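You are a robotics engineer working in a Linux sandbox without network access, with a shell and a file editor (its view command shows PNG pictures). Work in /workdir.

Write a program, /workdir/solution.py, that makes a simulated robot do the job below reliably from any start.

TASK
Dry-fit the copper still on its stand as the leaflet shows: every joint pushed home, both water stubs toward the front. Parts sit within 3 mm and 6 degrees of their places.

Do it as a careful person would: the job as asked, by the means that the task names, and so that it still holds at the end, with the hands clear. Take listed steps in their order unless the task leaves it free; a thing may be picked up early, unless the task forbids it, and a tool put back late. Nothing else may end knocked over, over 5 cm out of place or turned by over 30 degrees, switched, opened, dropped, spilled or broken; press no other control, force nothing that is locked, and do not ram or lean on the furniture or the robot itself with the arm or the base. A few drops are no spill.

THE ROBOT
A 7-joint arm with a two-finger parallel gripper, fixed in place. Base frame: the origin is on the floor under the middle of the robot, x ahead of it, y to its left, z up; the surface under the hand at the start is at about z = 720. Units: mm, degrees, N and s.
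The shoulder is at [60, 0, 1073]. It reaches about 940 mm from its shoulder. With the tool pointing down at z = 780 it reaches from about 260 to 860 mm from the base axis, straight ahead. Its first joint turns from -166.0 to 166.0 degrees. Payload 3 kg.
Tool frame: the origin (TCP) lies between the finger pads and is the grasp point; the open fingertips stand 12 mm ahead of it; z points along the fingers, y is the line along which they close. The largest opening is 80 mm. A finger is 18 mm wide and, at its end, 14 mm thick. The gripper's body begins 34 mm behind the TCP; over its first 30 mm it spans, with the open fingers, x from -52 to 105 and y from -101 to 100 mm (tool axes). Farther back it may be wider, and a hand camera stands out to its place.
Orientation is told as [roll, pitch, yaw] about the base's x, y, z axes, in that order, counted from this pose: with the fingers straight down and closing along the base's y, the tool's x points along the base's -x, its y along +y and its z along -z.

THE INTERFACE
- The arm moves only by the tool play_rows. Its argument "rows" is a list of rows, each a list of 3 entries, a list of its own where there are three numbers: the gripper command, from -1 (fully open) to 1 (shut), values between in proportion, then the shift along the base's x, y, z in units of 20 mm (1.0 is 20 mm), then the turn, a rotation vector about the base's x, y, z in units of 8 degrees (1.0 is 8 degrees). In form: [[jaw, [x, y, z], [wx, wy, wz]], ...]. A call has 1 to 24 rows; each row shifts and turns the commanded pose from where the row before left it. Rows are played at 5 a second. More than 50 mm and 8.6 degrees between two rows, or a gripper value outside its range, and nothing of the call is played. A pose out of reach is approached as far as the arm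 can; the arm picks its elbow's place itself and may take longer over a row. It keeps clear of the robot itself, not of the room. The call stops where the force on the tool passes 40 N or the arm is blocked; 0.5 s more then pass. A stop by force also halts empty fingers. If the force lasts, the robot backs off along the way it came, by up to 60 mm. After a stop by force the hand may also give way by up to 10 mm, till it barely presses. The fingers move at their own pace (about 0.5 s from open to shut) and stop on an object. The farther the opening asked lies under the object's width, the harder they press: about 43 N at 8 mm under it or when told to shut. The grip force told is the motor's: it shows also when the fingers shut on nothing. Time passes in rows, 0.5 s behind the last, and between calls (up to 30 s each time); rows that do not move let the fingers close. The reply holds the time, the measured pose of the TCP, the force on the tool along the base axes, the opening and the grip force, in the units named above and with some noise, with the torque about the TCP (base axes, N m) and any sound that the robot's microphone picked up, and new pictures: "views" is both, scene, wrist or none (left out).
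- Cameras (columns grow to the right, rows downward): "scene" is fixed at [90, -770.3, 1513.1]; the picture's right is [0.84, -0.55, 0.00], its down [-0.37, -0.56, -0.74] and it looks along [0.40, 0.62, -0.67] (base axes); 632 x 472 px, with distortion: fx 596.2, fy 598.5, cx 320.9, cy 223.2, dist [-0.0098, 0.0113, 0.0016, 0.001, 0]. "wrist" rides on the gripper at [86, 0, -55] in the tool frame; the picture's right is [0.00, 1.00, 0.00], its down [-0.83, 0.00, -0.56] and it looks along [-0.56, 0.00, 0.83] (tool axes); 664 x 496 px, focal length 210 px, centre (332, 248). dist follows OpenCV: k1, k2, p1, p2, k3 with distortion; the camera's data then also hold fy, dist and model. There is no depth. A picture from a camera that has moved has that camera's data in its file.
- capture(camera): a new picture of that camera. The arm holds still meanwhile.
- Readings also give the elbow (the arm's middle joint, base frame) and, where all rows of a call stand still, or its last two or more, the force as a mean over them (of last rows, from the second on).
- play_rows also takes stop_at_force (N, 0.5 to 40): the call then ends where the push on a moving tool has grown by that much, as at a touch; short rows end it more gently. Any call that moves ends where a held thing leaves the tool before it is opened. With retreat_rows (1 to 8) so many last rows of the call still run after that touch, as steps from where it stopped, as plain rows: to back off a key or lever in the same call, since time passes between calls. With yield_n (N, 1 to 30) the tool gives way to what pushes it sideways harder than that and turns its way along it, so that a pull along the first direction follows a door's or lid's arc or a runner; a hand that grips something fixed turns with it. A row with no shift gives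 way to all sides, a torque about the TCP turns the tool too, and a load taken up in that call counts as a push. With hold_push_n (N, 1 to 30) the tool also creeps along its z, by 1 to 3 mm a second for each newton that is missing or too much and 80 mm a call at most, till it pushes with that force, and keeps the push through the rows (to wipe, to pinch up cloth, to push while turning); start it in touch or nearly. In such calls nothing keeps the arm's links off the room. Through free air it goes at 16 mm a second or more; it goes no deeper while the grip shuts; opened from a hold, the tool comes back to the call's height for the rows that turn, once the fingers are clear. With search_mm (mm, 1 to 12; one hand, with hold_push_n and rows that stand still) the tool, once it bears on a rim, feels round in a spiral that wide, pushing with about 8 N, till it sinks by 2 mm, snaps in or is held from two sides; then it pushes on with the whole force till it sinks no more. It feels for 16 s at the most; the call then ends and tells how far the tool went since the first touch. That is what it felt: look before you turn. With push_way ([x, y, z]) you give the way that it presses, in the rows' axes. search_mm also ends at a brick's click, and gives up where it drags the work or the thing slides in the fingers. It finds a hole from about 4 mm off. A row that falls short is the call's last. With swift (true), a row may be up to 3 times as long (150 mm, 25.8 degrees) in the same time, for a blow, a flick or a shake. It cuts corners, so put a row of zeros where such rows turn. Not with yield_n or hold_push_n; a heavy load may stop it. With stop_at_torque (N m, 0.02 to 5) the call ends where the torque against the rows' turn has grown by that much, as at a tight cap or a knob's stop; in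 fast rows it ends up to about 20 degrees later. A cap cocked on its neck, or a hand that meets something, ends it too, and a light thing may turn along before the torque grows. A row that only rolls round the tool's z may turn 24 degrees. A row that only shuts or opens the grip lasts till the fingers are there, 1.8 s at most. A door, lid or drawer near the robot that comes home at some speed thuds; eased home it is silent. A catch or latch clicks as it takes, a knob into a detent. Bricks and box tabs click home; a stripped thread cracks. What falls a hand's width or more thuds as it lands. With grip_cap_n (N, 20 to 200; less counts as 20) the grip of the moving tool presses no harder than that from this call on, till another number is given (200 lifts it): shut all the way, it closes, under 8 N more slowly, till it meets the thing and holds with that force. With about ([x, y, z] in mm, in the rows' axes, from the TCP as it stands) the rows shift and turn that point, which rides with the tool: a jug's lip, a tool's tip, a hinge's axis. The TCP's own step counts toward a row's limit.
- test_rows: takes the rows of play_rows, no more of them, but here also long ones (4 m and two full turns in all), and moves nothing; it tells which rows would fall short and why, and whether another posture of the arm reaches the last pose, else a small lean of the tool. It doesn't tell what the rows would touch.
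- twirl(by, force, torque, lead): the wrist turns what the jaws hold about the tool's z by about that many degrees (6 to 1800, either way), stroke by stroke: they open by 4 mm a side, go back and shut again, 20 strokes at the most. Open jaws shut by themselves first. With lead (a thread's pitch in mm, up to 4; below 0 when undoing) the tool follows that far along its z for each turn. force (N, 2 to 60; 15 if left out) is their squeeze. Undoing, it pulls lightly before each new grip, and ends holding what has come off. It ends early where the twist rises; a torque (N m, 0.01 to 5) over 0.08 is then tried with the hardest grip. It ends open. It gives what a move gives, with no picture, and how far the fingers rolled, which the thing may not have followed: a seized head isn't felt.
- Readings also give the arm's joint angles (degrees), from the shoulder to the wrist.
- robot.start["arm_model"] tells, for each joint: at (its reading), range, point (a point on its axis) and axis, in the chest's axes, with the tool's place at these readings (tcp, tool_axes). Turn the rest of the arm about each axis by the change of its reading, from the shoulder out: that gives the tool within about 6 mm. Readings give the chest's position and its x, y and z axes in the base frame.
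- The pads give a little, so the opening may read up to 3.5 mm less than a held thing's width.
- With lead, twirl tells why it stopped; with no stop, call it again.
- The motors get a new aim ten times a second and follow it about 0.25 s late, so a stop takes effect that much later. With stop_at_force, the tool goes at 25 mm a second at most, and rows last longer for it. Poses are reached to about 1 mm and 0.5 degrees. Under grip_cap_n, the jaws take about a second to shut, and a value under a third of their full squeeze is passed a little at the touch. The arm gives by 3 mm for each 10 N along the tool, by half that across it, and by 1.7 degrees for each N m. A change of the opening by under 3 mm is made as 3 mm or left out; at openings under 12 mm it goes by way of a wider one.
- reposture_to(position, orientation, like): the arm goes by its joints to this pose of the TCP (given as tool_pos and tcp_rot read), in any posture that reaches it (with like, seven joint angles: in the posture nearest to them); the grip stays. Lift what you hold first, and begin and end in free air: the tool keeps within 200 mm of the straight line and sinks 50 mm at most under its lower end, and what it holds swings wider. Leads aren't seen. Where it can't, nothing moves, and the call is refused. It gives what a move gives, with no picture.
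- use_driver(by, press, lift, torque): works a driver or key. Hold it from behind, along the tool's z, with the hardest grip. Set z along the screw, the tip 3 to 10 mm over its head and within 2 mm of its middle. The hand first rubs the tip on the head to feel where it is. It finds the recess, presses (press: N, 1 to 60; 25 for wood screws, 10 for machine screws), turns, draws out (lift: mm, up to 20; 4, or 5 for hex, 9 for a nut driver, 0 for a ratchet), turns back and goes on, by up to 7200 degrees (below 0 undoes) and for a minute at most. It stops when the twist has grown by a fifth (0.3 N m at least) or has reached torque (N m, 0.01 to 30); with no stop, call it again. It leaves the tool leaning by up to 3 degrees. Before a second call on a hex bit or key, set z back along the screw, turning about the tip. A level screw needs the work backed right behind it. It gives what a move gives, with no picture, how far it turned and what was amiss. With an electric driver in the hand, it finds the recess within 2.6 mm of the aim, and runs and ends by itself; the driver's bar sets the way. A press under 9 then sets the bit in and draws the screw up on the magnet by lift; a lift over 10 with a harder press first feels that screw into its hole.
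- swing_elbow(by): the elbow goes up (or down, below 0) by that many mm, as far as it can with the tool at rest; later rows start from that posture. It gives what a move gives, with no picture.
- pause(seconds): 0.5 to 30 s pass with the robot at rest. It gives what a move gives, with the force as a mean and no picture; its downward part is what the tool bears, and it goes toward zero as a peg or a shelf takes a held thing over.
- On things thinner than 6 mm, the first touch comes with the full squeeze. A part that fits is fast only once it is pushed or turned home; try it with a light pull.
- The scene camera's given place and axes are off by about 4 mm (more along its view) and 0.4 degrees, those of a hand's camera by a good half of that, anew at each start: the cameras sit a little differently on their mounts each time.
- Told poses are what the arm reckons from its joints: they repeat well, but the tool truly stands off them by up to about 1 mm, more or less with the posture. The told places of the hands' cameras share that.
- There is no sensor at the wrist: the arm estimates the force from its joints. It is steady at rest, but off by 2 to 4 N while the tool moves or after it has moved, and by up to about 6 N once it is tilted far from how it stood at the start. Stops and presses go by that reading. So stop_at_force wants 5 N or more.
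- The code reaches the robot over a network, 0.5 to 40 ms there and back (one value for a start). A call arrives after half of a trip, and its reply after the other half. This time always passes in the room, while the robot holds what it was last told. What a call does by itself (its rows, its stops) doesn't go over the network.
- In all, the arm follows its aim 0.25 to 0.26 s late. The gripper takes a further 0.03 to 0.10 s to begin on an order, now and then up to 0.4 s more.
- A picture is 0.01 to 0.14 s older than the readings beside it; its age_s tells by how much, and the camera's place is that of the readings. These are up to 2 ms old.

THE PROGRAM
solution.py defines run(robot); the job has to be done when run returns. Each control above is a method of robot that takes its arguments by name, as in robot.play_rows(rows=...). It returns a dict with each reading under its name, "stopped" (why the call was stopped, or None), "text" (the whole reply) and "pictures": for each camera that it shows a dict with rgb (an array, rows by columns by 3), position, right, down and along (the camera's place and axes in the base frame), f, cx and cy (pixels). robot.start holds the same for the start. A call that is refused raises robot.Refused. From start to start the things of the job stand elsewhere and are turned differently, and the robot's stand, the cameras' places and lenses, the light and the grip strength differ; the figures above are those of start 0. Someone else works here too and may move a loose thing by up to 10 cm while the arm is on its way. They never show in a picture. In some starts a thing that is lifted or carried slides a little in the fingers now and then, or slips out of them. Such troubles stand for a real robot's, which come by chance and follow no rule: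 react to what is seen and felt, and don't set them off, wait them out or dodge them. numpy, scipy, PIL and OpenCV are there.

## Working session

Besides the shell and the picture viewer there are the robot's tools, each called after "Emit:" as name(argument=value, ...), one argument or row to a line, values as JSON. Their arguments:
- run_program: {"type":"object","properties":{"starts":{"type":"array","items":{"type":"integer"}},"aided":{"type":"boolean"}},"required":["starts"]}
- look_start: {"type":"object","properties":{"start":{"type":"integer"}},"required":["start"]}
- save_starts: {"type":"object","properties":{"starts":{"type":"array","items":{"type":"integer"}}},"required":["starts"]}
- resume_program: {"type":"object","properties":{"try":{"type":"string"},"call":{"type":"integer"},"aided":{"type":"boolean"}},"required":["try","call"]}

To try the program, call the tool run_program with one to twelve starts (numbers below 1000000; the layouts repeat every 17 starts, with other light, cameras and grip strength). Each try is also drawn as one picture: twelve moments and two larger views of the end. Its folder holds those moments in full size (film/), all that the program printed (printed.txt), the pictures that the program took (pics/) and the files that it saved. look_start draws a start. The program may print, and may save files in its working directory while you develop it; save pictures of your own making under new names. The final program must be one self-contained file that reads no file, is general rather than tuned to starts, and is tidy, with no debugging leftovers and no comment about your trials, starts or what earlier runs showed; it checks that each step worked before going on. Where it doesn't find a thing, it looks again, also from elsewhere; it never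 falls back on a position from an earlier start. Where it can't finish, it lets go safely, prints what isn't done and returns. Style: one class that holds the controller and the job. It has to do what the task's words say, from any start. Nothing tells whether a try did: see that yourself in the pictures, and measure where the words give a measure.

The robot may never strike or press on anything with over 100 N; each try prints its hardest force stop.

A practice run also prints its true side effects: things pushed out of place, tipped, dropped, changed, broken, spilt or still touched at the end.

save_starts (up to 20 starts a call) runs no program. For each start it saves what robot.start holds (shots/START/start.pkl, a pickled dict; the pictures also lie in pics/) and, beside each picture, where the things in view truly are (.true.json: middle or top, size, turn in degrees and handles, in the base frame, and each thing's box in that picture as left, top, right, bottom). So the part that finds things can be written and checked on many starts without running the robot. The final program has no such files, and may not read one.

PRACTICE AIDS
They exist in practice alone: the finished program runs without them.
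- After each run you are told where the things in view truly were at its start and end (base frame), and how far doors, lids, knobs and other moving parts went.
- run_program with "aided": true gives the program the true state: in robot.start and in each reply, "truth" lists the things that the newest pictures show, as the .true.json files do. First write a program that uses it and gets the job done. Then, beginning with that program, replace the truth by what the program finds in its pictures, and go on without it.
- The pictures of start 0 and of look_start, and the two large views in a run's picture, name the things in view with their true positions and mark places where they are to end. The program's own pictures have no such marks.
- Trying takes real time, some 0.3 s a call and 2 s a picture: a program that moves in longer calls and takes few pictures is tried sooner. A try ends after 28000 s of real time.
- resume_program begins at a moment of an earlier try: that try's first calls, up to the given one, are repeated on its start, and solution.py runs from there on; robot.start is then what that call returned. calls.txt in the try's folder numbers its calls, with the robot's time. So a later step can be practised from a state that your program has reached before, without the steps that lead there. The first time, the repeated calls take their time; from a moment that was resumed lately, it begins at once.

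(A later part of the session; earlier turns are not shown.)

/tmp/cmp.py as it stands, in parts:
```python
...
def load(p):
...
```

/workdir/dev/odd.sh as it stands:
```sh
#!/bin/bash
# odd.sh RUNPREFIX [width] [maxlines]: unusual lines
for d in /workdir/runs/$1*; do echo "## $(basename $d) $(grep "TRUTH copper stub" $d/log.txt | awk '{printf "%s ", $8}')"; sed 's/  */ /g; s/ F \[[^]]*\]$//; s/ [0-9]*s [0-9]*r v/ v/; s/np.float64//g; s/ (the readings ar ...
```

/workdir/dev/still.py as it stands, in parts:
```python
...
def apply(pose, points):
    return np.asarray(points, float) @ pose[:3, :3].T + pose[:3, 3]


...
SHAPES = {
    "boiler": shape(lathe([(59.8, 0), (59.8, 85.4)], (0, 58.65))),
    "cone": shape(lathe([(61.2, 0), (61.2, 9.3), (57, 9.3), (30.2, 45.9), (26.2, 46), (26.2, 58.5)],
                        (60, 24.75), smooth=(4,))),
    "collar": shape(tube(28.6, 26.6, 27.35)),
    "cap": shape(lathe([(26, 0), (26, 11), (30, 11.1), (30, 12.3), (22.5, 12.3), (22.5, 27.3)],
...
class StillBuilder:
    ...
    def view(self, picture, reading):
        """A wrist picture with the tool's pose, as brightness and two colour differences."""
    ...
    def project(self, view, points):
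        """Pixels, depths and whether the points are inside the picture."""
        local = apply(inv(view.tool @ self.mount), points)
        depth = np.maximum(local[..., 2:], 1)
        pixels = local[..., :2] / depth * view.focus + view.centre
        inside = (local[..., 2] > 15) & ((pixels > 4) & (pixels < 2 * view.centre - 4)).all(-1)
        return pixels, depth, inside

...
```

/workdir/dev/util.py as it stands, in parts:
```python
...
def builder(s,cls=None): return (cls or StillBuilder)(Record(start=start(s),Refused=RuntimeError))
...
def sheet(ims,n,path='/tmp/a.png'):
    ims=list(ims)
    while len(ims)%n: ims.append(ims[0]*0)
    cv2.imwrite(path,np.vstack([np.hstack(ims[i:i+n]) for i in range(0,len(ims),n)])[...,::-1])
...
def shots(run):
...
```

Emit:
run_program(
  starts=[162,165,166,167,168,169,170,171,172,173,174,175],
  aided=false,
)

```text
start 162: the program ran to its end; ended at 1024 s after 659 calls; force stops 0; side effects: none; picture: runs/027_start162/film.png
truly, at the start (base frame, mm): riveted copper boiler middle [131.0, 820.0, 774.0], turned -56.0 degrees; vapour cone middle [-44.0, 663.0, 758.0], turned -22.0 degrees; still collar middle [244.0, 696.0, 745.0], turned -45.0 degrees; still cap middle [177.0, 629.0, 745.0], turned -45.0 degrees; column tube middle [403.0, 305.0, 772.0], turned -43.0 degrees; column reducer middle [113.0, 566.0, 766.0], turned -45.0 degrees; copper stub middle [614.0, 221.0, 755.0], turned -60.0 degrees; long condenser pipe middle [612.0, 343.0, 869.0], turned -45.0 degrees; jacket tee middle [496.0, 338.0, 761.0], turned -45.0 degrees; water jacket middle [665.0, 290.0, 792.0], turned -45.0 degrees; jacket tee middle [716.0, 227.0, 749.0], turned 47.0 degrees; copper stub middle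 [449.0, 258.0, 748.0], turned -45.0 degrees; copper stub middle [499.0, 209.0, 748.0], turned -45.0 degrees; swan neck middle [168.0, 441.0, 749.0], turned 122.0 degrees; still stand middle [350.0, 499.0, 772.0], turned -45.0 degrees; still kit board middle [325.0, 474.0, 751.0], turned -45.0 degrees
truly, at the end (base frame, mm): riveted copper boiler middle [312.0, 538.0, 784.0], turned -45.0 degrees; vapour cone middle [312.0, 538.0, 848.0], turned -170.0 degrees; still collar middle [312.0, 538.0, 878.0], turned 106.0 degrees; still cap middle [311.0, 538.0, 893.0], turned 16.0 degrees; column tube middle [312.0, 538.0, 932.0], turned -176.0 degrees; column reducer middle [311.0, 538.0, 978.0], turned -59.0 degrees; copper stub middle [311.0, 538.0, 1023.0], turned 106.0 degrees; long condenser pipe middle [417.0, 431.0, 909.0], turned -76.0 degrees; jacket tee middle [412.0, 427.0, 841.0], turned -135.0 degrees; water jacket middle [417.0, 431.0, 911.0], turned -34.0 degrees; jacket tee middle [412.0, 426.0, 981.0], turned -135.0 degrees; copper stub middle [390.0, 405.0, 838.0], turned -42.0 degrees; copper stub middle [390.0, 404.0, 979.0], turned -36.0 degrees; swan neck middle [364.0, 485.0, 1050.0], turned 135.0 degrees
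The still is dry-fitted.
fitted 14 t 1024.1 real 1600 pics 128

start 165: the program ran to its end; ended at 1076 s after 716 calls; force stops 0; side effects: none; picture: runs/027_start165/film.png
truly, at the start (base frame, mm): riveted copper boiler middle [572.0, 501.0, 771.0], turned -84.0 degrees; vapour cone middle [350.0, 446.0, 759.0], turned 14.0 degrees; still collar middle [565.0, 270.0, 745.0], turned -90.0 degrees; still cap middle [470.0, 270.0, 745.0], turned -90.0 degrees; column tube middle [594.0, -128.0, 772.0], turned 169.0 degrees; column reducer middle [336.0, 258.0, 766.0], turned 116.0 degrees; copper stub middle [453.0, -293.0, 755.0], turned -173.0 degrees; long condenser pipe middle [575.0, -240.0, 869.0], turned -90.0 degrees; jacket tee middle [490.0, -162.0, 761.0], turned -90.0 degrees; water jacket middle [575.0, -315.0, 792.0], turned -90.0 degrees; jacket tee middle [335.0, -171.0, 761.0], turned 63.0 degrees; copper stub middle [400.0, -185.0, 748.0], turned -90.0 degrees; copper stub middle [400.0, -255.0, 748.0], turned -90.0 degrees; swan neck middle [310.0, 28.0, 744.0], turned 98.0 degrees; still stand middle [500.0, 55.0, 772.0], turned -90.0 degrees; still kit board middle [465.0, 55.0, 751.0], turned -90.0 degrees
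truly, at the end (base frame, mm): riveted copper boiler middle [500.0, 110.0, 784.0], turned -90.0 degrees; vapour cone middle [500.0, 110.0, 848.0], turned 13.0 degrees; still collar middle [501.0, 110.0, 878.0], turned 59.0 degrees; still cap middle [501.0, 110.0, 893.0], turned 120.0 degrees; column tube middle [500.0, 110.0, 932.0], turned 49.0 degrees; column reducer middle [501.0, 110.0, 978.0], turned 56.0 degrees; copper stub middle [501.0, 110.0, 1023.0], turned -128.0 degrees; long condenser pipe middle [500.0, -40.0, 909.0], turned 30.0 degrees; jacket tee middle [493.0, -40.0, 841.0], turned 180.0 degrees; water jacket middle [500.0, -40.0, 911.0], turned -108.0 degrees; jacket tee middle [493.0, -40.0, 981.0], turned -179.0 degrees; copper stub middle [462.0, -40.0, 838.0], turned 98.0 degrees; copper stub middle [462.0, -40.0, 980.0], turned -82.0 degrees; swan neck middle [500.0, 35.0, 1050.0], turned 90.0 degrees
The still is dry-fitted.
fitted 14 t 1075.7 real 1744 pics 147

start 166: the program ran to its end; ended at 1038 s after 662 calls; force stops 0; side effects: none; picture: runs/027_start166/film.png
truly, at the start (base frame, mm): riveted copper boiler middle [202.0, 839.0, 774.0], turned 41.0 degrees; vapour cone middle [20.0, 662.0, 757.0], turned 147.0 degrees; still collar middle [315.0, 696.0, 745.0], turned -45.0 degrees; still cap middle [247.0, 629.0, 745.0], turned -45.0 degrees; column tube middle [671.0, 501.0, 740.0], turned 137.0 degrees; column reducer middle [153.0, 595.0, 766.0], turned -128.0 degrees; copper stub middle [652.0, 201.0, 755.0], turned -68.0 degrees; long condenser pipe middle [682.0, 343.0, 869.0], turned -45.0 degrees; jacket tee middle [567.0, 338.0, 761.0], turned -45.0 degrees; water jacket middle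 [735.0, 290.0, 792.0], turned -45.0 degrees; jacket tee middle [489.0, 192.0, 761.0], turned -141.0 degrees; copper stub middle [520.0, 258.0, 748.0], turned -45.0 degrees; copper stub middle [569.0, 209.0, 748.0], turned -45.0 degrees; swan neck middle [298.0, 440.0, 749.0], turned -67.0 degrees; still kit board middle [396.0, 474.0, 751.0], turned -45.0 degrees; still stand middle [421.0, 499.0, 772.0], turned -45.0 degrees
truly, at the end (base frame, mm): riveted copper boiler middle [383.0, 538.0, 784.0], turned -44.0 degrees; vapour cone middle [383.0, 537.0, 848.0], turned -152.0 degrees; still collar middle [382.0, 538.0, 878.0], turned 16.0 degrees; still cap middle [383.0, 538.0, 893.0], turned 31.0 degrees; column tube middle [382.0, 538.0, 932.0], turned -2.0 degrees; column reducer middle [383.0, 538.0, 978.0], turned 23.0 degrees; copper stub middle [383.0, 538.0, 1023.0], turned 144.0 degrees; long condenser pipe middle [488.0, 431.0, 909.0], turned 135.0 degrees; jacket tee middle [483.0, 427.0, 841.0], turned -135.0 degrees; water jacket middle [488.0, 431.0, 911.0], turned 15.0 degrees; jacket tee middle [483.0, 426.0, 981.0], turned -135.0 degrees; copper stub middle [461.0, 405.0, 838.0], turned 144.0 degrees; copper stub middle [461.0, 404.0, 980.0], turned -37.0 degrees; swan neck middle [435.0, 484.0, 1050.0], turned -45.0 degrees
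The still is dry-fitted.
fitted 14 t 1038.4 real 1625 pics 128

start 167: the program ran to its end; ended at 1907 s after 1329 calls; force stops 0; side effects: none; picture: runs/027_start167/film.png
truly, at the start (base frame, mm): riveted copper boiler middle [293.0, 726.0, 774.0], turned 142.0 degrees; vapour cone middle [141.0, 613.0, 760.0], turned -173.0 degrees; still collar middle [421.0, 590.0, 745.0], turned -45.0 degrees; still cap middle [354.0, 523.0, 745.0], turned -45.0 degrees; column tube middle [717.0, 462.0, 742.0], turned 142.0 degrees; column reducer middle [310.0, 587.0, 766.0], turned 157.0 degrees; copper stub middle [766.0, 100.0, 755.0], turned -31.0 degrees; long condenser pipe middle [788.0, 237.0, 869.0], turned -45.0 degrees; jacket tee middle [673.0, 232.0, 761.0], turned -45.0 degrees; water jacket middle [841.0, 184.0, 792.0], turned -45.0 degrees; jacket tee middle [771.0, 309.0, 761.0], turned 94.0 degrees; copper stub middle [626.0, 152.0, 748.0], turned -45.0 degrees; copper stub middle [675.0, 103.0, 748.0], turned -45.0 degrees; swan neck middle [487.0, 165.0, 744.0], turned 155.0 degrees
truly, at the end (base frame, mm): riveted copper boiler middle [489.0, 431.0, 784.0], turned 76.0 degrees; vapour cone middle [489.0, 432.0, 848.0], turned -129.0 degrees; still collar middle [489.0, 432.0, 878.0], turned 16.0 degrees; still cap middle [489.0, 431.0, 893.0], turned -60.0 degrees; column tube middle [489.0, 431.0, 932.0], turned 163.0 degrees; column reducer middle [489.0, 431.0, 978.0], turned -68.0 degrees; copper stub middle [489.0, 431.0, 1023.0], turned 13.0 degrees; long condenser pipe middle [594.0, 325.0, 909.0], turned 107.0 degrees; jacket tee middle [590.0, 321.0, 841.0], turned -135.0 degrees; water jacket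 middle [595.0, 326.0, 911.0], turned -43.0 degrees; jacket tee middle [590.0, 321.0, 981.0], turned -134.0 degrees; copper stub middle [568.0, 299.0, 840.0], turned -44.0 degrees; copper stub middle [569.0, 298.0, 979.0], turned 135.0 degrees; swan neck middle [542.0, 378.0, 1050.0], turned 135.0 degrees
Not done: boiler 
fitted 14 t 1907.4 real 2644 pics 190

start 168: the program ran to its end; ended at 1280 s after 847 calls; force stops 0; side effects: none; picture: runs/027_start168/film.png
truly, at the start (base frame, mm): riveted copper boiler middle [286.0, 658.0, 774.0], turned -18.0 degrees; vapour cone middle [75.0, 555.0, 756.0], turned -100.0 degrees; still collar middle [385.0, 555.0, 745.0], turned -45.0 degrees; still cap middle [318.0, 488.0, 745.0], turned -45.0 degrees; column tube middle [380.0, 279.0, 772.0], turned 141.0 degrees; column reducer middle [184.0, 441.0, 766.0], turned -69.0 degrees; copper stub middle [728.0, 100.0, 755.0], turned -55.0 degrees; long condenser pipe middle [753.0, 202.0, 869.0], turned -45.0 degrees; jacket tee middle [638.0, 197.0, 761.0], turned -45.0 degrees; water jacket middle [806.0, 148.0, 792.0], turned -45.0 degrees; jacket tee middle [864.0, 64.0, 732.0], turned 43.0 degrees; copper stub middle [590.0, 117.0, 748.0], turned -45.0 degrees; copper stub middle [640.0, 67.0, 748.0], turned -45.0 degrees; swan neck middle [471.0, 180.0, 749.0], turned 162.0 degrees; still stand middle [491.0, 357.0, 772.0], turned -45.0 degrees; still kit board middle [467.0, 332.0, 751.0], turned -45.0 degrees
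truly, at the end (base frame, mm): riveted copper boiler middle [453.0, 396.0, 784.0], turned -46.0 degrees; vapour cone middle [453.0, 396.0, 848.0], turned -55.0 degrees; still collar middle [453.0, 396.0, 878.0], turned 17.0 degrees; still cap middle [453.0, 395.0, 893.0], turned 45.0 degrees; column tube middle [453.0, 396.0, 932.0], turned 6.0 degrees; column reducer middle [453.0, 396.0, 978.0], turned -160.0 degrees; long condenser pipe middle [559.0, 290.0, 909.0], turned 121.0 degrees; jacket tee middle [554.0, 285.0, 841.0], turned -135.0 degrees; water jacket middle [558.0, 290.0, 911.0], turned -61.0 degrees; jacket tee middle [554.0, 285.0, 981.0], turned -132.0 degrees; copper stub middle [532.0, 263.0, 838.0], turned -42.0 degrees; copper stub middle [533.0, 262.0, 980.0], turned -36.0 degrees; swan neck middle [506.0, 343.0, 1050.0], turned 135.0 degrees
The still is dry-fitted.
fitted 14 t 1280.0 real 1992 pics 162

start 169: the program ran to its end; ended at 1181 s after 775 calls; force stops 0; side effects: none; picture: runs/027_start169/film.png
truly, at the start (base frame, mm): riveted copper boiler middle [120.0, 683.0, 774.0], turned -45.0 degrees; vapour cone middle [-12.0, 609.0, 758.0], turned -52.0 degrees; still collar middle [279.0, 590.0, 745.0], turned -45.0 degrees; still cap middle [212.0, 523.0, 745.0], turned -45.0 degrees; column tube middle [380.0, 170.0, 772.0], turned 60.0 degrees; column reducer middle [148.0, 460.0, 766.0], turned -45.0 degrees; copper stub middle [628.0, 106.0, 755.0], turned 102.0 degrees; long condenser pipe middle [647.0, 237.0, 869.0], turned -45.0 degrees; jacket tee middle [532.0, 232.0, 761.0], turned -45.0 degrees; water jacket middle [700.0, 184.0, 792.0], turned -45.0 degrees; jacket tee middle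 [568.0, 47.0, 761.0], turned -123.0 degrees; copper stub middle [484.0, 152.0, 748.0], turned -45.0 degrees; copper stub middle [534.0, 103.0, 748.0], turned -45.0 degrees; swan neck middle [238.0, 361.0, 749.0], turned -62.0 degrees; still stand middle [385.0, 392.0, 772.0], turned -45.0 degrees; still kit board middle [361.0, 368.0, 751.0], turned -45.0 degrees
truly, at the end (base frame, mm): riveted copper boiler middle [347.0, 431.0, 784.0], turned -44.0 degrees; vapour cone middle [347.0, 431.0, 848.0], turned 53.0 degrees; still collar middle [347.0, 431.0, 878.0], turned -121.0 degrees; still cap middle [347.0, 431.0, 893.0], turned -25.0 degrees; column tube middle [347.0, 431.0, 932.0], turned -136.0 degrees; column reducer middle [347.0, 431.0, 978.0], turned -122.0 degrees; copper stub middle [347.0, 431.0, 1023.0], turned -94.0 degrees; long condenser pipe middle [453.0, 325.0, 909.0], turned -86.0 degrees; jacket tee middle [448.0, 320.0, 841.0], turned -135.0 degrees; water jacket middle [453.0, 325.0, 911.0], turned -31.0 degrees; jacket tee middle [448.0, 320.0, 981.0], turned -136.0 degrees; copper stub middle [426.0, 298.0, 839.0], turned -42.0 degrees; copper stub middle [425.0, 299.0, 979.0], turned -37.0 degrees; swan neck middle [400.0, 378.0, 1050.0], turned -45.0 degrees
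The still is dry-fitted.
fitted 14 t 1181.0 real 1778 pics 157

start 170: the program ran to its end; ended at 1008 s after 655 calls; force stops 0; side effects: none; picture: runs/027_start170/film.png
truly, at the start (base frame, mm): riveted copper boiler middle [579.0, 306.0, 774.0], turned 149.0 degrees; vapour cone middle [339.0, 268.0, 761.0], turned 165.0 degrees; still collar middle [565.0, 120.0, 745.0], turned -90.0 degrees; still cap middle [470.0, 120.0, 745.0], turned -90.0 degrees; column tube middle [344.0, -240.0, 772.0], turned -65.0 degrees; column reducer middle [380.0, 120.0, 766.0], turned -90.0 degrees; copper stub middle [491.0, -435.0, 755.0], turned -170.0 degrees; long condenser pipe middle [575.0, -390.0, 869.0], turned -90.0 degrees; jacket tee middle [490.0, -312.0, 761.0], turned -90.0 degrees; water jacket middle [575.0, -465.0, 792.0], turned -90.0 degrees; jacket tee middle [589.0, -544.0, 749.0], turned -28.0 degrees; copper stub middle [400.0, -335.0, 748.0], turned -90.0 degrees; copper stub middle [400.0, -405.0, 748.0], turned -90.0 degrees; swan neck middle [359.0, -20.0, 749.0], turned 75.0 degrees; still kit board middle [465.0, -95.0, 751.0], turned -90.0 degrees; still stand middle [500.0, -95.0, 772.0], turned -90.0 degrees
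truly, at the end (base frame, mm): riveted copper boiler middle [500.0, -40.0, 784.0], turned -89.0 degrees; vapour cone middle [500.0, -40.0, 848.0], turned 166.0 degrees; still collar middle [500.0, -40.0, 878.0], turned 61.0 degrees; still cap middle [500.0, -40.0, 893.0], turned 136.0 degrees; column tube middle [500.0, -40.0, 932.0], turned 41.0 degrees; column reducer middle [500.0, -40.0, 978.0], turned -89.0 degrees; copper stub middle [500.0, -40.0, 1023.0], turned -32.0 degrees; long condenser pipe middle [500.0, -190.0, 909.0], turned -90.0 degrees; jacket tee middle [493.0, -190.0, 841.0], turned -180.0 degrees; water jacket middle [500.0, -190.0, 911.0], turned -106.0 degrees; jacket tee middle [493.0, -190.0, 981.0], turned -179.0 degrees; copper stub middle [462.0, -190.0, 839.0], turned -87.0 degrees; copper stub middle [462.0, -191.0, 980.0], turned -82.0 degrees; swan neck middle [500.0, -115.0, 1050.0], turned -90.0 degrees
The still is dry-fitted.
fitted 14 t 1007.7 real 1560 pics 128

start 171: the program ran to its end; ended at 1569 s after 1020 calls; force stops 0; side effects: none; picture: runs/027_start171/film.png
truly, at the start (base frame, mm): riveted copper boiler middle [209.0, 760.0, 774.0], turned 1.0 degrees; vapour cone middle [83.0, 623.0, 761.0], turned -80.0 degrees; still collar middle [315.0, 626.0, 745.0], turned -45.0 degrees; still cap middle [247.0, 559.0, 745.0], turned -45.0 degrees; column tube middle [428.0, 183.0, 772.0], turned -81.0 degrees; column reducer middle [184.0, 495.0, 766.0], turned -45.0 degrees; copper stub middle [679.0, 163.0, 755.0], turned -45.0 degrees; long condenser pipe middle [682.0, 272.0, 869.0], turned -45.0 degrees; jacket tee middle [567.0, 267.0, 761.0], turned -45.0 degrees; water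 jacket middle [735.0, 219.0, 792.0], turned -45.0 degrees; jacket tee middle [621.0, 81.0, 761.0], turned -112.0 degrees; copper stub middle [520.0, 187.0, 748.0], turned -45.0 degrees; copper stub middle [569.0, 138.0, 748.0], turned -45.0 degrees; swan neck middle [255.0, 366.0, 749.0], turned 132.0 degrees; still kit board middle [396.0, 403.0, 751.0], turned -45.0 degrees; still stand middle [421.0, 428.0, 772.0], turned -45.0 degrees
truly, at the end (base frame, mm): riveted copper boiler middle [383.0, 466.0, 784.0], turned -163.0 degrees; vapour cone middle [382.0, 466.0, 848.0], turned 146.0 degrees; still collar middle [382.0, 467.0, 878.0], turned 15.0 degrees; still cap middle [382.0, 466.0, 893.0], turned 105.0 degrees; column tube middle [382.0, 466.0, 932.0], turned -142.0 degrees; column reducer middle [382.0, 466.0, 978.0], turned 135.0 degrees; copper stub middle [461.0, 333.0, 979.0], turned -46.0 degrees; long condenser pipe middle [488.0, 360.0, 909.0], turned 134.0 degrees; jacket tee middle [483.0, 356.0, 841.0], turned -135.0 degrees; water jacket middle [488.0, 360.0, 911.0], turned 15.0 degrees; jacket tee middle [483.0, 355.0, 981.0], turned -135.0 degrees; copper stub middle [461.0, 334.0, 839.0], turned -43.0 degrees; swan neck middle [435.0, 413.0, 1050.0], turned 135.0 degrees
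Not done: boiler 
fitted 14 t 1569.1 real 2161 pics 206

start 172: the program ran to its end; ended at 1192 s after 778 calls; force stops 0; side effects: none; picture: runs/027_start172/film.png
truly, at the start (base frame, mm): riveted copper boiler middle [244.0, 739.0, 774.0], turned -45.0 degrees; vapour cone middle [120.0, 654.0, 761.0], turned 126.0 degrees; still collar middle [350.0, 661.0, 745.0], turned -45.0 degrees; still cap middle [283.0, 594.0, 745.0], turned -45.0 degrees; column tube middle [474.0, 272.0, 772.0], turned -144.0 degrees; column reducer middle [219.0, 530.0, 766.0], turned -45.0 degrees; copper stub middle [653.0, 165.0, 755.0], turned 157.0 degrees; long condenser pipe middle [718.0, 308.0, 869.0], turned -45.0 degrees; jacket tee middle [602.0, 303.0, 761.0], turned -45.0 degrees; water jacket middle [771.0, 255.0, 792.0], turned -45.0 degrees; jacket tee middle [760.0, 133.0, 749.0], turned -166.0 degrees; copper stub middle [555.0, 223.0, 748.0], turned -45.0 degrees; copper stub middle [605.0, 173.0, 748.0], turned -45.0 degrees; swan neck middle [329.0, 385.0, 749.0], turned 133.0 degrees; still kit board middle [431.0, 438.0, 751.0], turned -45.0 degrees; still stand middle [456.0, 463.0, 772.0], turned -45.0 degrees
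truly, at the end (base frame, mm): riveted copper boiler middle [418.0, 502.0, 784.0], turned -45.0 degrees; vapour cone middle [417.0, 502.0, 848.0], turned -114.0 degrees; still collar middle [417.0, 503.0, 878.0], turned 89.0 degrees; still cap middle [417.0, 502.0, 893.0], turned -2.0 degrees; column tube middle [418.0, 502.0, 932.0], turned -160.0 degrees; column reducer middle [418.0, 502.0, 978.0], turned -76.0 degrees; long condenser pipe middle [523.0, 396.0, 909.0], turned 105.0 degrees; jacket tee middle [519.0, 391.0, 841.0], turned -135.0 degrees; water jacket middle [523.0, 396.0, 911.0], turned 45.0 degrees; jacket tee middle [519.0, 391.0, 981.0], turned -135.0 degrees; copper stub middle [497.0, 369.0, 840.0], turned -43.0 degrees; copper stub middle [496.0, 369.0, 979.0], turned -35.0 degrees; swan neck middle [471.0, 449.0, 1050.0], turned -45.0 degrees
The still is dry-fitted.
fitted 14 t 1192.1 real 1820 pics 154

start 173: the program ran to its end; ended at 1023 s after 672 calls; force stops 0; side effects: none; picture: runs/027_start173/film.png
truly, at the start (base frame, mm): riveted copper boiler middle [545.0, 453.0, 771.0], turned -119.0 degrees; vapour cone middle [335.0, 380.0, 759.0], turned 51.0 degrees; still collar middle [565.0, 220.0, 745.0], turned -90.0 degrees; still cap middle [470.0, 220.0, 745.0], turned -90.0 degrees; column tube middle [429.0, -175.0, 772.0], turned -94.0 degrees; column reducer middle [380.0, 220.0, 766.0], turned -90.0 degrees; copper stub middle [465.0, -356.0, 755.0], turned -35.0 degrees; long condenser pipe middle [575.0, -290.0, 869.0], turned -90.0 degrees; jacket tee middle [490.0, -212.0, 761.0], turned -90.0 degrees; water jacket middle [575.0, -365.0, 792.0], turned -90.0 degrees; jacket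 tee middle [656.0, -239.0, 749.0], turned 12.0 degrees; copper stub middle [400.0, -235.0, 748.0], turned -90.0 degrees; copper stub middle [400.0, -305.0, 748.0], turned -90.0 degrees; swan neck middle [315.0, -102.0, 744.0], turned 103.0 degrees; still stand middle [500.0, 5.0, 772.0], turned -90.0 degrees; still kit board middle [465.0, 5.0, 751.0], turned -90.0 degrees
truly, at the end (base frame, mm): riveted copper boiler middle [500.0, 61.0, 784.0], turned -91.0 degrees; vapour cone middle [500.0, 61.0, 848.0], turned 111.0 degrees; still collar middle [500.0, 60.0, 878.0], turned -45.0 degrees; still cap middle [500.0, 59.0, 893.0], turned -46.0 degrees; column tube middle [500.0, 60.0, 932.0], turned 86.0 degrees; column reducer middle [500.0, 60.0, 978.0], turned 89.0 degrees; copper stub middle [500.0, 60.0, 1023.0], turned -169.0 degrees; long condenser pipe middle [500.0, -90.0, 909.0], turned 120.0 degrees; jacket tee middle [493.0, -90.0, 841.0], turned 180.0 degrees; water jacket middle [500.0, -90.0, 911.0], turned -60.0 degrees; jacket tee middle [493.0, -90.0, 981.0], turned -180.0 degrees; copper stub middle [462.0, -90.0, 838.0], turned -87.0 degrees; copper stub middle [462.0, -90.0, 979.0], turned -81.0 degrees; swan neck middle [500.0, -15.0, 1050.0], turned -90.0 degrees
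The still is dry-fitted.
fitted 14 t 1023.0 real 1599 pics 133

start 174: the program ran to its end; ended at 1086 s after 712 calls; force stops 0; side effects: none; picture: runs/027_start174/film.png
truly, at the start (base frame, mm): riveted copper boiler middle [118.0, 750.0, 774.0], turned -148.0 degrees; vapour cone middle [-6.0, 622.0, 758.0], turned 14.0 degrees; still collar middle [279.0, 661.0, 745.0], turned -45.0 degrees; still cap middle [212.0, 594.0, 745.0], turned -45.0 degrees; column tube middle [642.0, 451.0, 740.0], turned 133.0 degrees; column reducer middle [148.0, 530.0, 766.0], turned -45.0 degrees; copper stub middle [616.0, 142.0, 755.0], turned -116.0 degrees; long condenser pipe middle [647.0, 308.0, 869.0], turned -45.0 degrees; jacket tee middle [532.0, 303.0, 761.0], turned -45.0 degrees; water jacket middle [700.0, 255.0, 792.0], turned -45.0 degrees; jacket tee middle [591.0, 214.0, 761.0], turned 23.0 degrees; copper stub middle [484.0, 223.0, 748.0], turned -45.0 degrees; copper stub middle [534.0, 173.0, 748.0], turned -45.0 degrees; swan neck middle [313.0, 291.0, 749.0], turned -29.0 degrees; still stand middle [385.0, 463.0, 772.0], turned -45.0 degrees; still kit board middle [361.0, 438.0, 751.0], turned -45.0 degrees
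truly, at the end (base frame, mm): riveted copper boiler middle [347.0, 502.0, 784.0], turned -47.0 degrees; vapour cone middle [348.0, 502.0, 848.0], turned 73.0 degrees; still collar middle [347.0, 503.0, 878.0], turned 122.0 degrees; still cap middle [347.0, 502.0, 893.0], turned 29.0 degrees; column tube middle [347.0, 502.0, 932.0], turned -50.0 degrees; column reducer middle [347.0, 502.0, 978.0], turned -91.0 degrees; copper stub middle [347.0, 502.0, 1023.0], turned -164.0 degrees; long condenser pipe middle [452.0, 396.0, 909.0], turned -90.0 degrees; jacket tee middle [448.0, 391.0, 841.0], turned -135.0 degrees; water jacket middle [452.0, 395.0, 911.0], turned -45.0 degrees; jacket tee middle [448.0, 391.0, 981.0], turned -135.0 degrees; copper stub middle [426.0, 369.0, 838.0], turned -42.0 degrees; copper stub middle [426.0, 369.0, 980.0], turned -37.0 degrees; swan neck middle [400.0, 449.0, 1050.0], turned -45.0 degrees
The still is dry-fitted.
fitted 14 t 1085.7 real 1779 pics 137

start 175: the program ran to its end; ended at 1031 s after 674 calls; force stops 0; side effects: none; picture: runs/027_start175/film.png
truly, at the start (base frame, mm): riveted copper boiler middle [282.0, 740.0, 774.0], turned -46.0 degrees; vapour cone middle [120.0, 662.0, 760.0], turned 49.0 degrees; still collar middle [385.0, 626.0, 745.0], turned -45.0 degrees; still cap middle [318.0, 559.0, 745.0], turned -45.0 degrees; column tube middle [693.0, 325.0, 772.0], turned -45.0 degrees; column reducer middle [211.0, 491.0, 766.0], turned 157.0 degrees; copper stub middle [701.0, 151.0, 755.0], turned 154.0 degrees; long condenser pipe middle [753.0, 272.0, 869.0], turned -45.0 degrees; jacket tee middle [638.0, 267.0, 761.0], turned -45.0 degrees; water jacket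 middle [806.0, 219.0, 792.0], turned -45.0 degrees; jacket tee middle [749.0, 126.0, 761.0], turned 121.0 degrees; copper stub middle [590.0, 187.0, 748.0], turned -45.0 degrees; copper stub middle [640.0, 138.0, 748.0], turned -45.0 degrees; swan neck middle [352.0, 293.0, 744.0], turned -10.0 degrees; still kit board middle [467.0, 403.0, 751.0], turned -45.0 degrees; still stand middle [491.0, 428.0, 772.0], turned -45.0 degrees
truly, at the end (base frame, mm): riveted copper boiler middle [453.0, 467.0, 784.0], turned -41.0 degrees; vapour cone middle [454.0, 467.0, 848.0], turned 156.0 degrees; still collar middle [454.0, 467.0, 878.0], turned 77.0 degrees; still cap middle [453.0, 467.0, 893.0], turned 167.0 degrees; column tube middle [453.0, 467.0, 932.0], turned 17.0 degrees; column reducer middle [453.0, 467.0, 978.0], turned 69.0 degrees; copper stub middle [453.0, 467.0, 1023.0], turned 81.0 degrees; long condenser pipe middle [559.0, 361.0, 909.0], turned 105.0 degrees; jacket tee middle [554.0, 356.0, 841.0], turned -135.0 degrees; water jacket middle [559.0, 360.0, 911.0], turned -15.0 degrees; jacket tee middle [554.0, 356.0, 981.0], turned -134.0 degrees; copper stub middle [532.0, 334.0, 838.0], turned -42.0 degrees; copper stub middle [532.0, 333.0, 979.0], turned -36.0 degrees; swan neck middle [506.0, 414.0, 1050.0], turned -45.0 degrees
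The still is dry-fitted.
fitted 14 t 1030.8 real 1618 pics 128
```

```bash
cd /workdir; grep -h "seam\|inspect boiler" runs/027_start167/log.txt runs/027_start171/log.txt | cut -c1-170; dev/odd.sh 027 170 14 2>&1 | grep -v "NOT HOME boiler" | head -120; cat dev/ev_seam.py
```

```text
[108 178s 315r v26] inspect boiler [0.61 0.59 0.29 0.54] [0.7  0.23 0.19] [-0.    0.01 45.02] F [0. 1. 1.]
[125 201s 336r v29] inspect boiler [0.47 0.45 0.15 0.4 ] [ 0.8   0.03 -0.09] [-0.08  0.02 45.02] F [0. 1. 0.]
[125 201s 336r v29] seam 0.60 194.98 F [0. 1. 0.]
[146 229s 372r v33] inspect boiler [0.54 0.52 0.2  0.47] [ 0.84 -0.14 -0.05] [0.02 0.03 0.02] F [-1. -1. -0.]
[163 251s 406r v36] inspect boiler [0.52 0.5  0.15 0.46] [ 1.03 -0.44  0.12] [-0.05  0.07  0.02] F [-1.  1. -0.]
[163 251s 406r v36] seam 0.53 194.98 F [-1.  1. -0.]
[183 280s 460r v40] inspect boiler [0.54 0.52 0.14 0.47] [ 0.   -0.77  0.41] [-0.05 -0.03  0.02] F [-0.  0.  1.]
[204 308s 493r v43] inspect boiler [0.46 0.44 0.14 0.39] [-0.08 -0.56 -0.08] [-0.    0.04  0.02] F [-1.  2.  1.]
[204 308s 493r v43] seam 0.79 194.98 F [-1.  2.  1.]
[224 336s 542r v47] inspect boiler [0.53 0.51 0.19 0.46] [ 0.81 -0.26  0.17] [0.03 0.01 0.02] F [-1.  1. -0.]
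[243 360s 568r v50] inspect boiler [0.54 0.52 0.15 0.47] [ 1.05 -0.69 -0.  ] [-0.1   0.05  0.02] F [-2.  0. -0.]
[243 360s 568r v50] seam 0.44 194.98 F [-2.  0. -0.]
[264 388s 612r v54] inspect boiler [0.54 0.52 0.19 0.47] [ 0.82 -0.1   0.14] [0.01 0.01 0.22] F [-1.  1.  0.]
[281 410s 634r v57] inspect boiler [0.49 0.47 0.15 0.42] [ 1.14 -0.29 -0.02] [-0.02  0.08  0.22] F [-1.  2.  2.]
[281 410s 634r v57] seam 0.62 194.98 F [-1.  2.  2.]
[303 440s 675r v61] inspect boiler [0.57 0.56 0.15 0.51] [ 0.09 -0.74  0.2 ] [ 0.02 -0.03 -0.08] F [-1.  1.  1.]
[325 467s 697r v64] inspect boiler [0.49 0.47 0.16 0.42] [-0.05 -0.62  0.09] [-0.02  0.06 -0.08] F [-0.  2.  1.]
[325 467s 697r v64] seam 0.90 -27.10 F [-0.  2.  1.]
[349 496s 727r v68] inspect boiler [0.5  0.48 0.15 0.44] [-0.19  0.47  0.14] [-0.19  0.09 -0.18] F [-1. -0. -1.]
[370 520s 747r v71] inspect boiler [0.53 0.51 0.16 0.46] [-0.14  0.65 -0.02] [-0.15  0.1  -0.18] F [-1.  1.  1.]
[370 520s 747r v71] seam 0.78 194.98 F [-1.  1.  1.]
[391 549s 786r v75] inspect boiler [0.52 0.5  0.19 0.45] [ 0.27 -0.27  0.12] [0.05 0.08 0.12] F [-4. -0. -0.]
[408 572s 808r v78] inspect boiler [0.49 0.47 0.14 0.41] [ 0.64 -0.42 -0.04] [0.02 0.09 0.12] F [-2.  0. -0.]
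[408 572s 808r v78] seam 0.59 194.98 F [-2.  0. -0.]
[118 223s 369r v29] inspect boiler [0.4  0.37 0.14 0.33] [-0.25  0.01  0.63] [ -0.18   0.26 -15.  ] F [-0.  1. -0.]
[137 246s 401r v32] inspect boiler [0.46 0.44 0.17 0.39] [ 0.51  0.07 -0.  ] [ -0.2    0.13 -15.  ] F [ 0.  0. -1.]
[137 246s 401r v32] seam 0.78 195.01 F [ 0.  0. -1.]
[160 276s 459r v36] inspect boiler [0.53 0.5  0.19 0.46] [0.18 0.75 0.25] [0.24 0.13 0.09] F [-2. -1. -1.]
[178 301s 489r v39] inspect boiler [0.38 0.37 0.12 0.32] [ 0.99  0.17 -0.1 ] [-0.03  0.13  0.09] F [-0. -1.  0.]
[178 301s 489r v39] seam 0.97 15.10 F [-0. -1.  0.]
[203 332s 539r v43] inspect boiler [0.47 0.45 0.13 0.4 ] [-0.3   0.21  0.22] [-0.2   0.16  0.09] F [-1. -2.  0.]
[220 352s 562r v46] inspect boiler [0.45 0.43 0.14 0.38] [-0.03  0.12 -0.07] [-0.24  0.14  0.09] F [ 0. -0. -1.]
[220 352s 562r v46] seam 0.80 195.01 F [ 0. -0. -1.]
[243 383s 611r v50] inspect boiler [0.49 0.47 0.18 0.42] [ 0.1  -0.17  0.47] [0.2  0.16 0.09] F [-2.  0. -1.]
[258 404s 633r v53] inspect boiler [0.45 0.44 0.16 0.39] [ 0.85 -0.97 -0.11] [-0.15  0.05  0.09] F [ 0. -1.  1.]
[258 404s 633r v53] seam 0.61 195.01 F [ 0. -1.  1.]
[280 434s 674r v57] inspect boiler [0.5  0.48 0.17 0.43] [0.2  0.1  0.35] [ 0.2   0.08 -0.11] F [-2. -2. -1.]
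[297 457s 693r v60] inspect boiler [0.39 0.37 0.12 0.32] [ 0.91 -0.5  -0.1 ] [-0.05  0.1  -0.11] F [-1.  0. -2.]
[297 457s 693r v60] seam 0.65 195.01 F [-1.  0. -2.]
[316 484s 729r v64] inspect boiler [0.49 0.46 0.17 0.42] [0.14 0.32 0.29] [0.15 0.15 0.09] F [-0. -0.  0.]
[331 504s 748r v67] inspect boiler [0.44 0.43 0.16 0.38] [ 0.97 -0.36 -0.03] [-0.12  0.12  0.09] F [ 1.  1. -0.]
[331 504s 748r v67] seam 0.69 195.01 F [ 1.  1. -0.]
[351 532s 791r v71] inspect boiler [0.53 0.5  0.17 0.46] [-0.17  0.01  0.08] [ 0.16  0.2  -0.01] F [-2.  1.  0.]
[367 555s 813r v74] inspect boiler [0.46 0.45 0.17 0.4 ] [ 0.7  -0.89 -0.15] [-0.11  0.07 -0.01] F [-0. -0. -0.]
[367 555s 813r v74] seam 0.58 195.01 F [-0. -0. -0.]
[387 582s 851r v78] inspect boiler [0.51 0.48 0.16 0.44] [0.11 0.28 0.26] [ 0.15  0.2  -0.01] F [-3. -0. -1.]
[405 607s 880r v81] inspect boiler [0.4  0.38 0.11 0.33] [ 0.93 -0.62  0.06] [-0.12  0.19 -0.01] F [-2. -0. -1.]
[405 607s 880r v81] seam 0.44 195.01 F [-2. -0. -1.]
## 027_start162 
[73 v18] SLID 0.66 [-0.36 0.12 4.85] [-0.11 0.73 -0. ]
## 027_start165 
[43 v13] stock: gone ['column'] found [('column', 1.58)]
 STOP 210 stopped in row 6: the held thing left the tool
 SOUND 210 ['heard: thud']
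[210 v47] SETBACK the collar slipped out of the fingers
[243 v56] stock: gone ['collar'] found [('collar', 1.74)]
[425 v93] SETBACK no room for the hand at the pipe
[595 v126] SLID 0.83 [-0. -0.36 -0.59] [ 1.99 -1.05 0.3 ]
## 027_start166 
## 027_start167 
[49 v13] stock: gone ['column', 'tee'] found [('column', 1.51), ('tee', 1.41)]
[589 v106] SLID 0.59 [-0.49 -0.01 0.96] [-0. -2.88 -0.05]
[874 v108] SETBACK the column did not find its joint
[1123 v153] NOT HOME lower water stub
## 027_start168 
[530 v107] SLID 0.60 [ 2.83 0.04 -1.51] [0.02 0.79 0.16]
[642 v123] NOT HOME upper tee
 STOP 723 stopped in row 5: the held thing left the tool
[723 v137] SETBACK the swan neck slipped out of the fingers
[757 v146] stock: gone ['swan neck'] found [('swan neck', 1.81)]
[772 v149] SETBACK no clear way for the arm
## 027_start169 
 STOP 297 stopped in row 5: the held thing left the tool
[297 v61] SETBACK the reducer slipped out of the fingers
[327 v70] stock: gone ['reducer'] found [('reducer', 1.94)]
[327 v70] staging reducer 1.72 [ 2.83 0. 19.17] [-0.71 0. 0.71] 90.00
[361 v76] SETBACK a part is no longer where it was
[393 v85] stock: gone ['reducer'] found [('reducer', 1.9)]
[416 v90] SLID 0.64 [-13.47 0.1 12.66] [-0.01 -0.04 0.01]
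[575 v122] SLID 0.62 [2.53 0.03 1.24] [0.02 0.45 0.07]
[580 v122] plug 1 0.82 2.88 True
## 027_start170 
## 027_start171 
[51 v13] stock: gone ['boiler', 'reducer', 'stub', 'stub', 'stub', 'tee', 'tee'] found [('boiler', 1.55), ('reducer', 1.44), ('stub', 1.54), ('stub', 1.49), ('stub', 1.47
 STOP 604 stopped in row 7: the held thing left the tool
 SOUND 604 ['heard: thud']
[604 v119] SETBACK the stub slipped out of the fingers
[634 v128] stock: gone ['stub'] found [('stub', 1.73)]
 STOP 848 stopped in row 4: the held thing left the tool
## 027_start172 
[636 v123] NOT HOME upper water stub
[670 v129] SETBACK a part is no longer where it was
[701 v138] stock: gone ['swan neck'] found [('swan neck', 2.04)]
[701 v138] staging swan neck 3.48 [59.83 0. 29.93] [-0.71 0. -0.71] 0.00
## 027_start173 
## 027_start174 
[312 v63] SLID 0.65 [-0.34 -0.05 1.22] [ 0.01 2.38 -0.17]
[426 v86] staging lower tee 0.63 [0. 0. 9.] [0. 0. 1.] 180.00
## 027_start175 
import sys; sys.path.insert(0,'/workdir/dev')
from util import *
def unroll(b,v,pose,r,zs):
    a=np.radians(np.arange(0,360,0.5)); P=np.dstack([r*np.cos(a)[None]+0*zs[:,None],r*np.sin(a)[None]+0*zs[:,None],zs[:,None]+0*a[None]])
    W=apply(pose,P); px,d,ok=b.project(v,W); eye=(v.tool@b.mount)[:3,3]
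    ok&=~b.behind(SHAPES['boiler'],pose,W.reshape(-1,3),eye).reshape(ok.shape)&~b.behind_hand(v,W.reshape(-1,3)).reshape(ok.shape)
    return cv2.remap(v.rgb,np.float32(px),None,cv2.INTER_CUBIC)*ok[...,None]
if __name__=='__main__':
  ims=[]
  for run in sys.argv[1:]:
    b,at,S=shots(run)
    i0=[i for i,s in enumerate(S) if 0 in pickle.loads(s['state'])['fitted']][0]
    at(i0+2); pose=b.fitted[0].pose; t=[t for t in S[i0]['truth'] if 'boiler' in t['name']][0]
    pose=shift(pose[:3,3])@turn(Z,t['yaw']-90+180)
    for i in (i0,i0+1):
        v=at(i)
        ims.append(np.clip(np.hstack([unroll(b,v,pose,r,np.arange(85,0,-.5)) for r in (60.2,58.4)])*1.5,0,255).astype(np.uint8))
  sheet(ims,1)
```

```bash
cd /workdir; cat > /tmp/sm.py <<'E'
import sys; sys.path.insert(0,'/workdir/dev')
from util import *
ims=[]
for run,Ns in (('027_start167',(29,36,43)),('027_start171',(32,39,46))):
    b,at,S=shots(run)
    for N in Ns:
        for i in range(N-3,N):
            v=at(i); p=b.fitted[0]; px=b.project(v,apply(p.pose,SHAPES['boiler'].points))[0]
            c=np.int32(np.clip(px.mean(0)-(105,105),0,(664-210,496-210)))
            ims.append(cv2.resize(np.uint8(np.clip(v.rgb[c[1]:c[1]+210,c[0]:c[0]+210],0,255)),(315,315),interpolation=cv2.INTER_CUBIC))
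sheet(ims,6)
E
python3 /tmp/sm.py; sed -n '/plan column/,/checkpoint 5/p' runs/027_start167/log.txt | cut -c1-150 | awk 'NR<22 || /measure|held|SETB|plan|push|insp|SLID|grip/'
```

```text
[522 719s 1034r v99] plan column tube 2.06 [ 0.  0. 66.] [-1.  0. -0.] 0 F [-2. -2. -2.]
[531 738s 1050r v101] measure column 0.45 [-0.25  0.42  0.85] [ 0.36 -0.39  0.35] F [ 0. -1.  0.]
[539 747s 1058r v101] gripped 40.30 41 [-0.3  -0.33 -0.09] [ 0.03 -0.18 -0.19] F [-1.  0.  0.]
[540 747s 1059r v102] held column 0.55 0.41 F [-1.  0.  0.]
[550 764s 1084r v104] measure cap 0.44 [ 0.3  -0.51 -0.07] [0. 0. 0.] F [-1.  2. -0.]
[550 764s 1084r v104] held column 0.59 0.52 F [-1.  2. -0.]
[552 767s 1089r v104] enter 15.30 [0. 0. 0.] 14.15 [ 0.62 -0.09] F [-2.  1.  2.]
[558 774s 1099r v104] enter 15.30 [-0.61 -0.35  0.  ] 14.36 [-0.13 -0.5 ] F [-1.  2. -0.]
[564 780s 1109r v104] enter 15.30 [ 0.6  -0.35 -0.01] 14.36 [0.57 0.02] F [-2.  2.  1.]
[569 786s 1118r v104] enter 15.30 [-0.6   0.35  0.01] 13.74 [1.26 0.31] F [-0.  2.  2.]
[575 793s 1128r v104] enter 15.30 [ 0.61  0.35 -0.  ] 14.25 [0.27 0.52] F [-1.  3.  0.]
[578 796s 1135r v104] enter 15.30 [-0.  -0.7 -0. ] 14.05 [0.52 0.01] F [-1.  2.  1.]
[582 801s 1144r v104] enter 15.30 [0.  0.7 0. ] 13.95 [0.32 0.61] F [-1.  2.  1.]
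[589 808s 1153r v106] measure cap 0.40 [0.53 0.23 0.11] [ 0.  0. -0.] F [-2.  2.  0.]
[589 808s 1153r v106] held column 0.59 0.39 F [-2.  2.  0.]
[589 808s 1154r v106] SLID 0.59 [-0.49 -0.01  0.96] [-0.   -2.88 -0.05] F [-2.  2.  0.]
[594 815s 1163r v106] enter 15.30 [0. 0. 0.] 13.03 [0.89 0.87] F [-1.  3.  0.]
[600 822s 1172r v106] enter 15.30 [-0.61 -0.35  0.  ] 13.12 [0.94 0.96] F [-1.  1.  0.]
[606 829s 1181r v106] enter 15.30 [ 0.6  -0.35 -0.01] 13.44 [ 0.05 -0.23] F [-1.  0.  0.]
[612 836s 1189r v106] enter 15.30 [-0.6   0.35  0.01] 13.13 [ 0.55 -0.24] F [-1.  2.  1.]
[616 841s 1197r v106] enter 15.30 [ 0.61  0.35 -0.  ] 13.34 [0.15 0.17] F [-2.  1.  1.]
[690 926s 1326r v108] measure cap 0.48 [ 0.05 -0.08 -0.06] [-0.  0.  0.] F [-1.  2. -1.]
[690 926s 1326r v108] held column 0.59 0.45 F [-1.  2. -1.]
[874 1144s 1683r v108] SETBACK  the column did not find its joint F [-2.  3. -1.]
[879 1157s 1701r v109] held column 0.59 0.44 F [-3.  2. -1.]
[883 1164s 1711r v109] plan column tube 0.80 [ 0.  0. 66.] [ 0.  0. -1.] -150 F [-2.  2. -1.]
[892 1180s 1723r v111] measure column 0.61 [-3.38 -2.97  0.09] [-0.  0.  0.] F [-2.  0.  0.]
[896 1186s 1729r v111] gripped 40.50 41 [ 0.36 -0.53 -0.14] [-0.    0.14  0.1 ] F [-1.  1.  1.]
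[897 1186s 1730r v112] held column 0.55 0.56 F [-1.  1.  1.]
[906 1199s 1747r v114] measure cap 0.57 [-0.29  0.81 -0.21] [ 0.    0.03 -0.  ] F [-2.  1. -3.]
[906 1199s 1747r v114] held column 0.61 0.59 F [-2.  1. -3.]
[913 1209s 1760r v114] push 12 0.37 True F [-1.  1. -1.]
[920 1216s 1767r v116] inspect column tube [0.6  0.58 0.32 0.53] [-0.1  -0.08  0.02] [  -0.69    0.55 -150.2 ] F [-2. -1. -0.]
```

View /tmp/a.png

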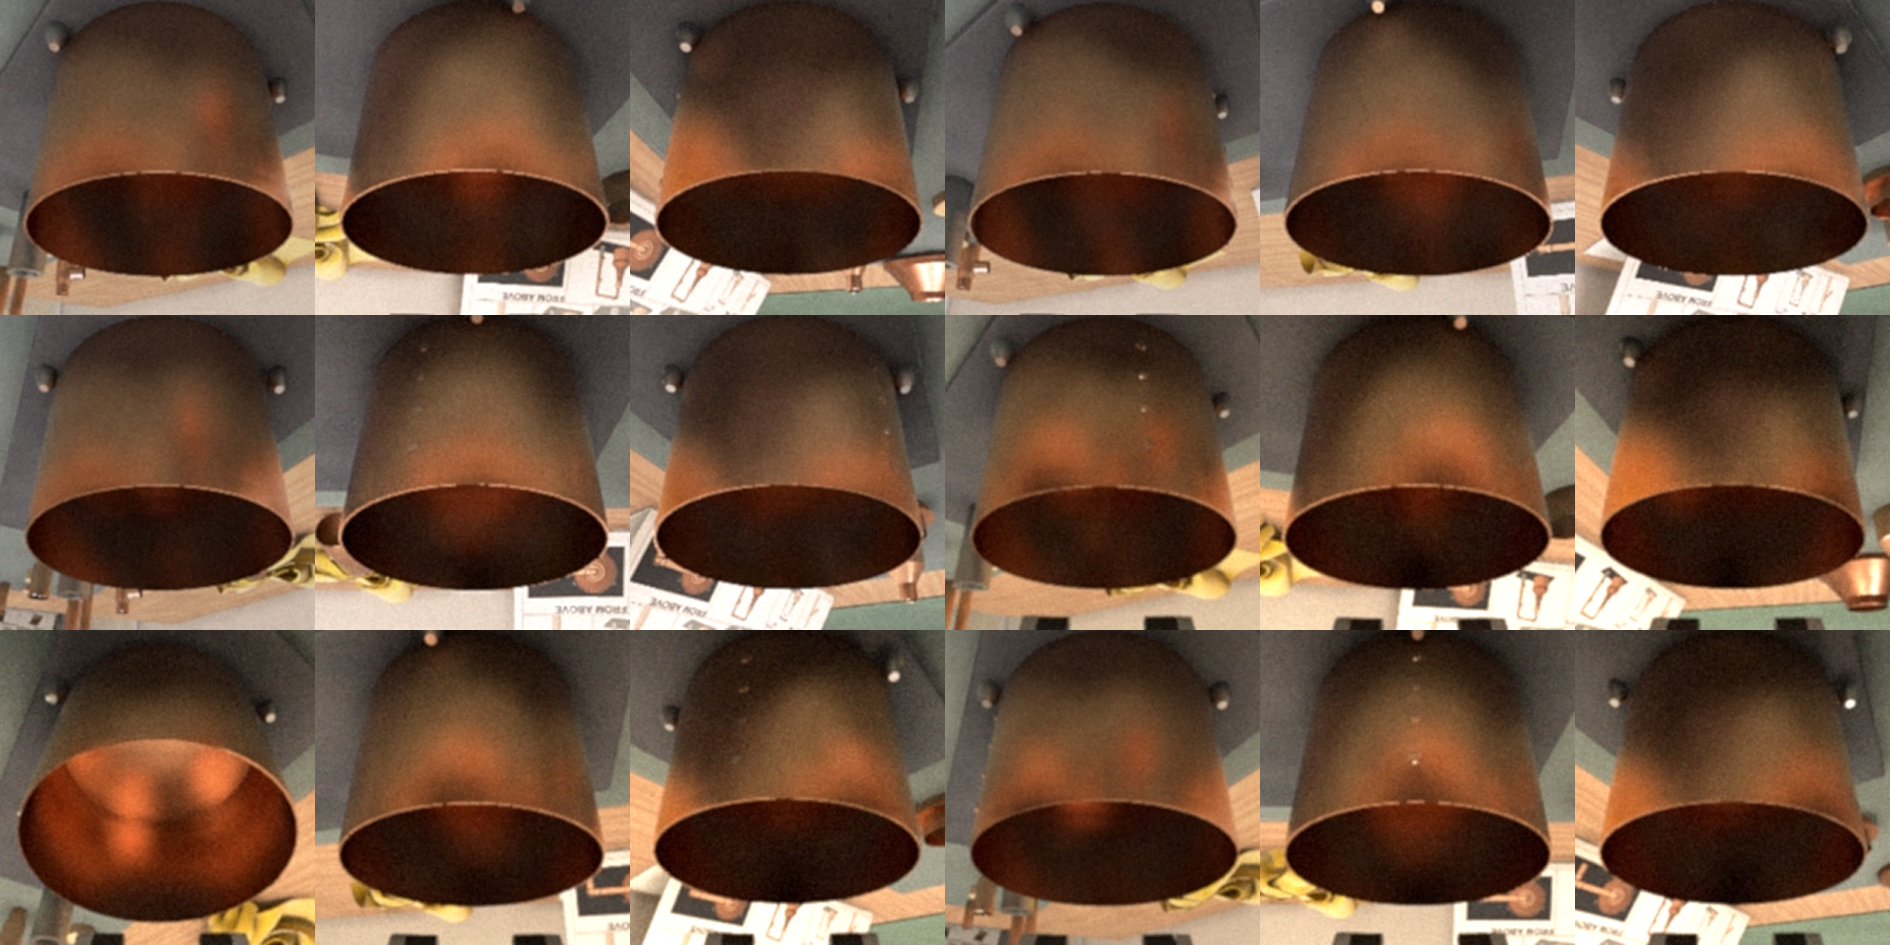

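```bash
cd /workdir; cat > /tmp/gr.py <<'E'
import sys,re,os; sys.path.insert(0,'/workdir/dev')
from util import *
rows=[]
for r in sorted(glob.glob('/workdir/runs/02[01567]_start*')):
    if not os.path.exists(r+'/shots.pkl'): continue
    d=pickle.load(open(r+'/shots.pkl','rb')); S=d['shots']
    if len(S)<20: continue
    b=builder(0); V=[]
    for i in (2,3,14,15):
        S[i]['pic']['rgb']=cv2.imdecode(S[i]['pic']['rgb'],1); V.append(b.view(S[i]['pic'],S[i]['reading']))
    hp=[(v.rgb.mean(2)-cv2.GaussianBlur(v.rgb.mean(2),(0,0),2))[460:490,50:600].ravel() for v in V]
    L=open(r+'/log.txt').read()
    kit=float(re.findall(r'\] kit (\d\.\d\d)',L)[-1])
    q=[(float(m[2]),m[1]) for m in re.finditer(r'measure ([a-z ]+) (\d\.\d\d)',L) if float(m[2])>.3]
    ins=[(max(map(float,m[2].split())),m[1]) for m in re.finditer(r'inspect ([a-z ]+) \[(.*?)\]',L)]
    rows.append((np.mean([(v.faint-2.5)/.8 for v in V]),os.path.basename(r),hp[0].std(),np.corrcoef(hp[0],hp[1])[0,1],S[2]['pic']['rgb'][:300].mean(),kit,np.median([x[0] for x in q]),min(q),min(ins)))
for r in sorted(rows): print('%.2f %s hp %.1f corr %.2f lum %.0f kit %.2f med %.2f %s %s'%r)
E
python3 /tmp/gr.py
```

```text
Traceback (most recent call last):
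  File "/tmp/gr.py", line 13, in <module>
    kit=float(re.findall(r'\] kit (\d\.\d\d)',L)[-1])
              ~~~~~~~~~~~~~~~~~~~~~~~~~~~~~~~~~~^^^^
IndexError: list index out of range
```

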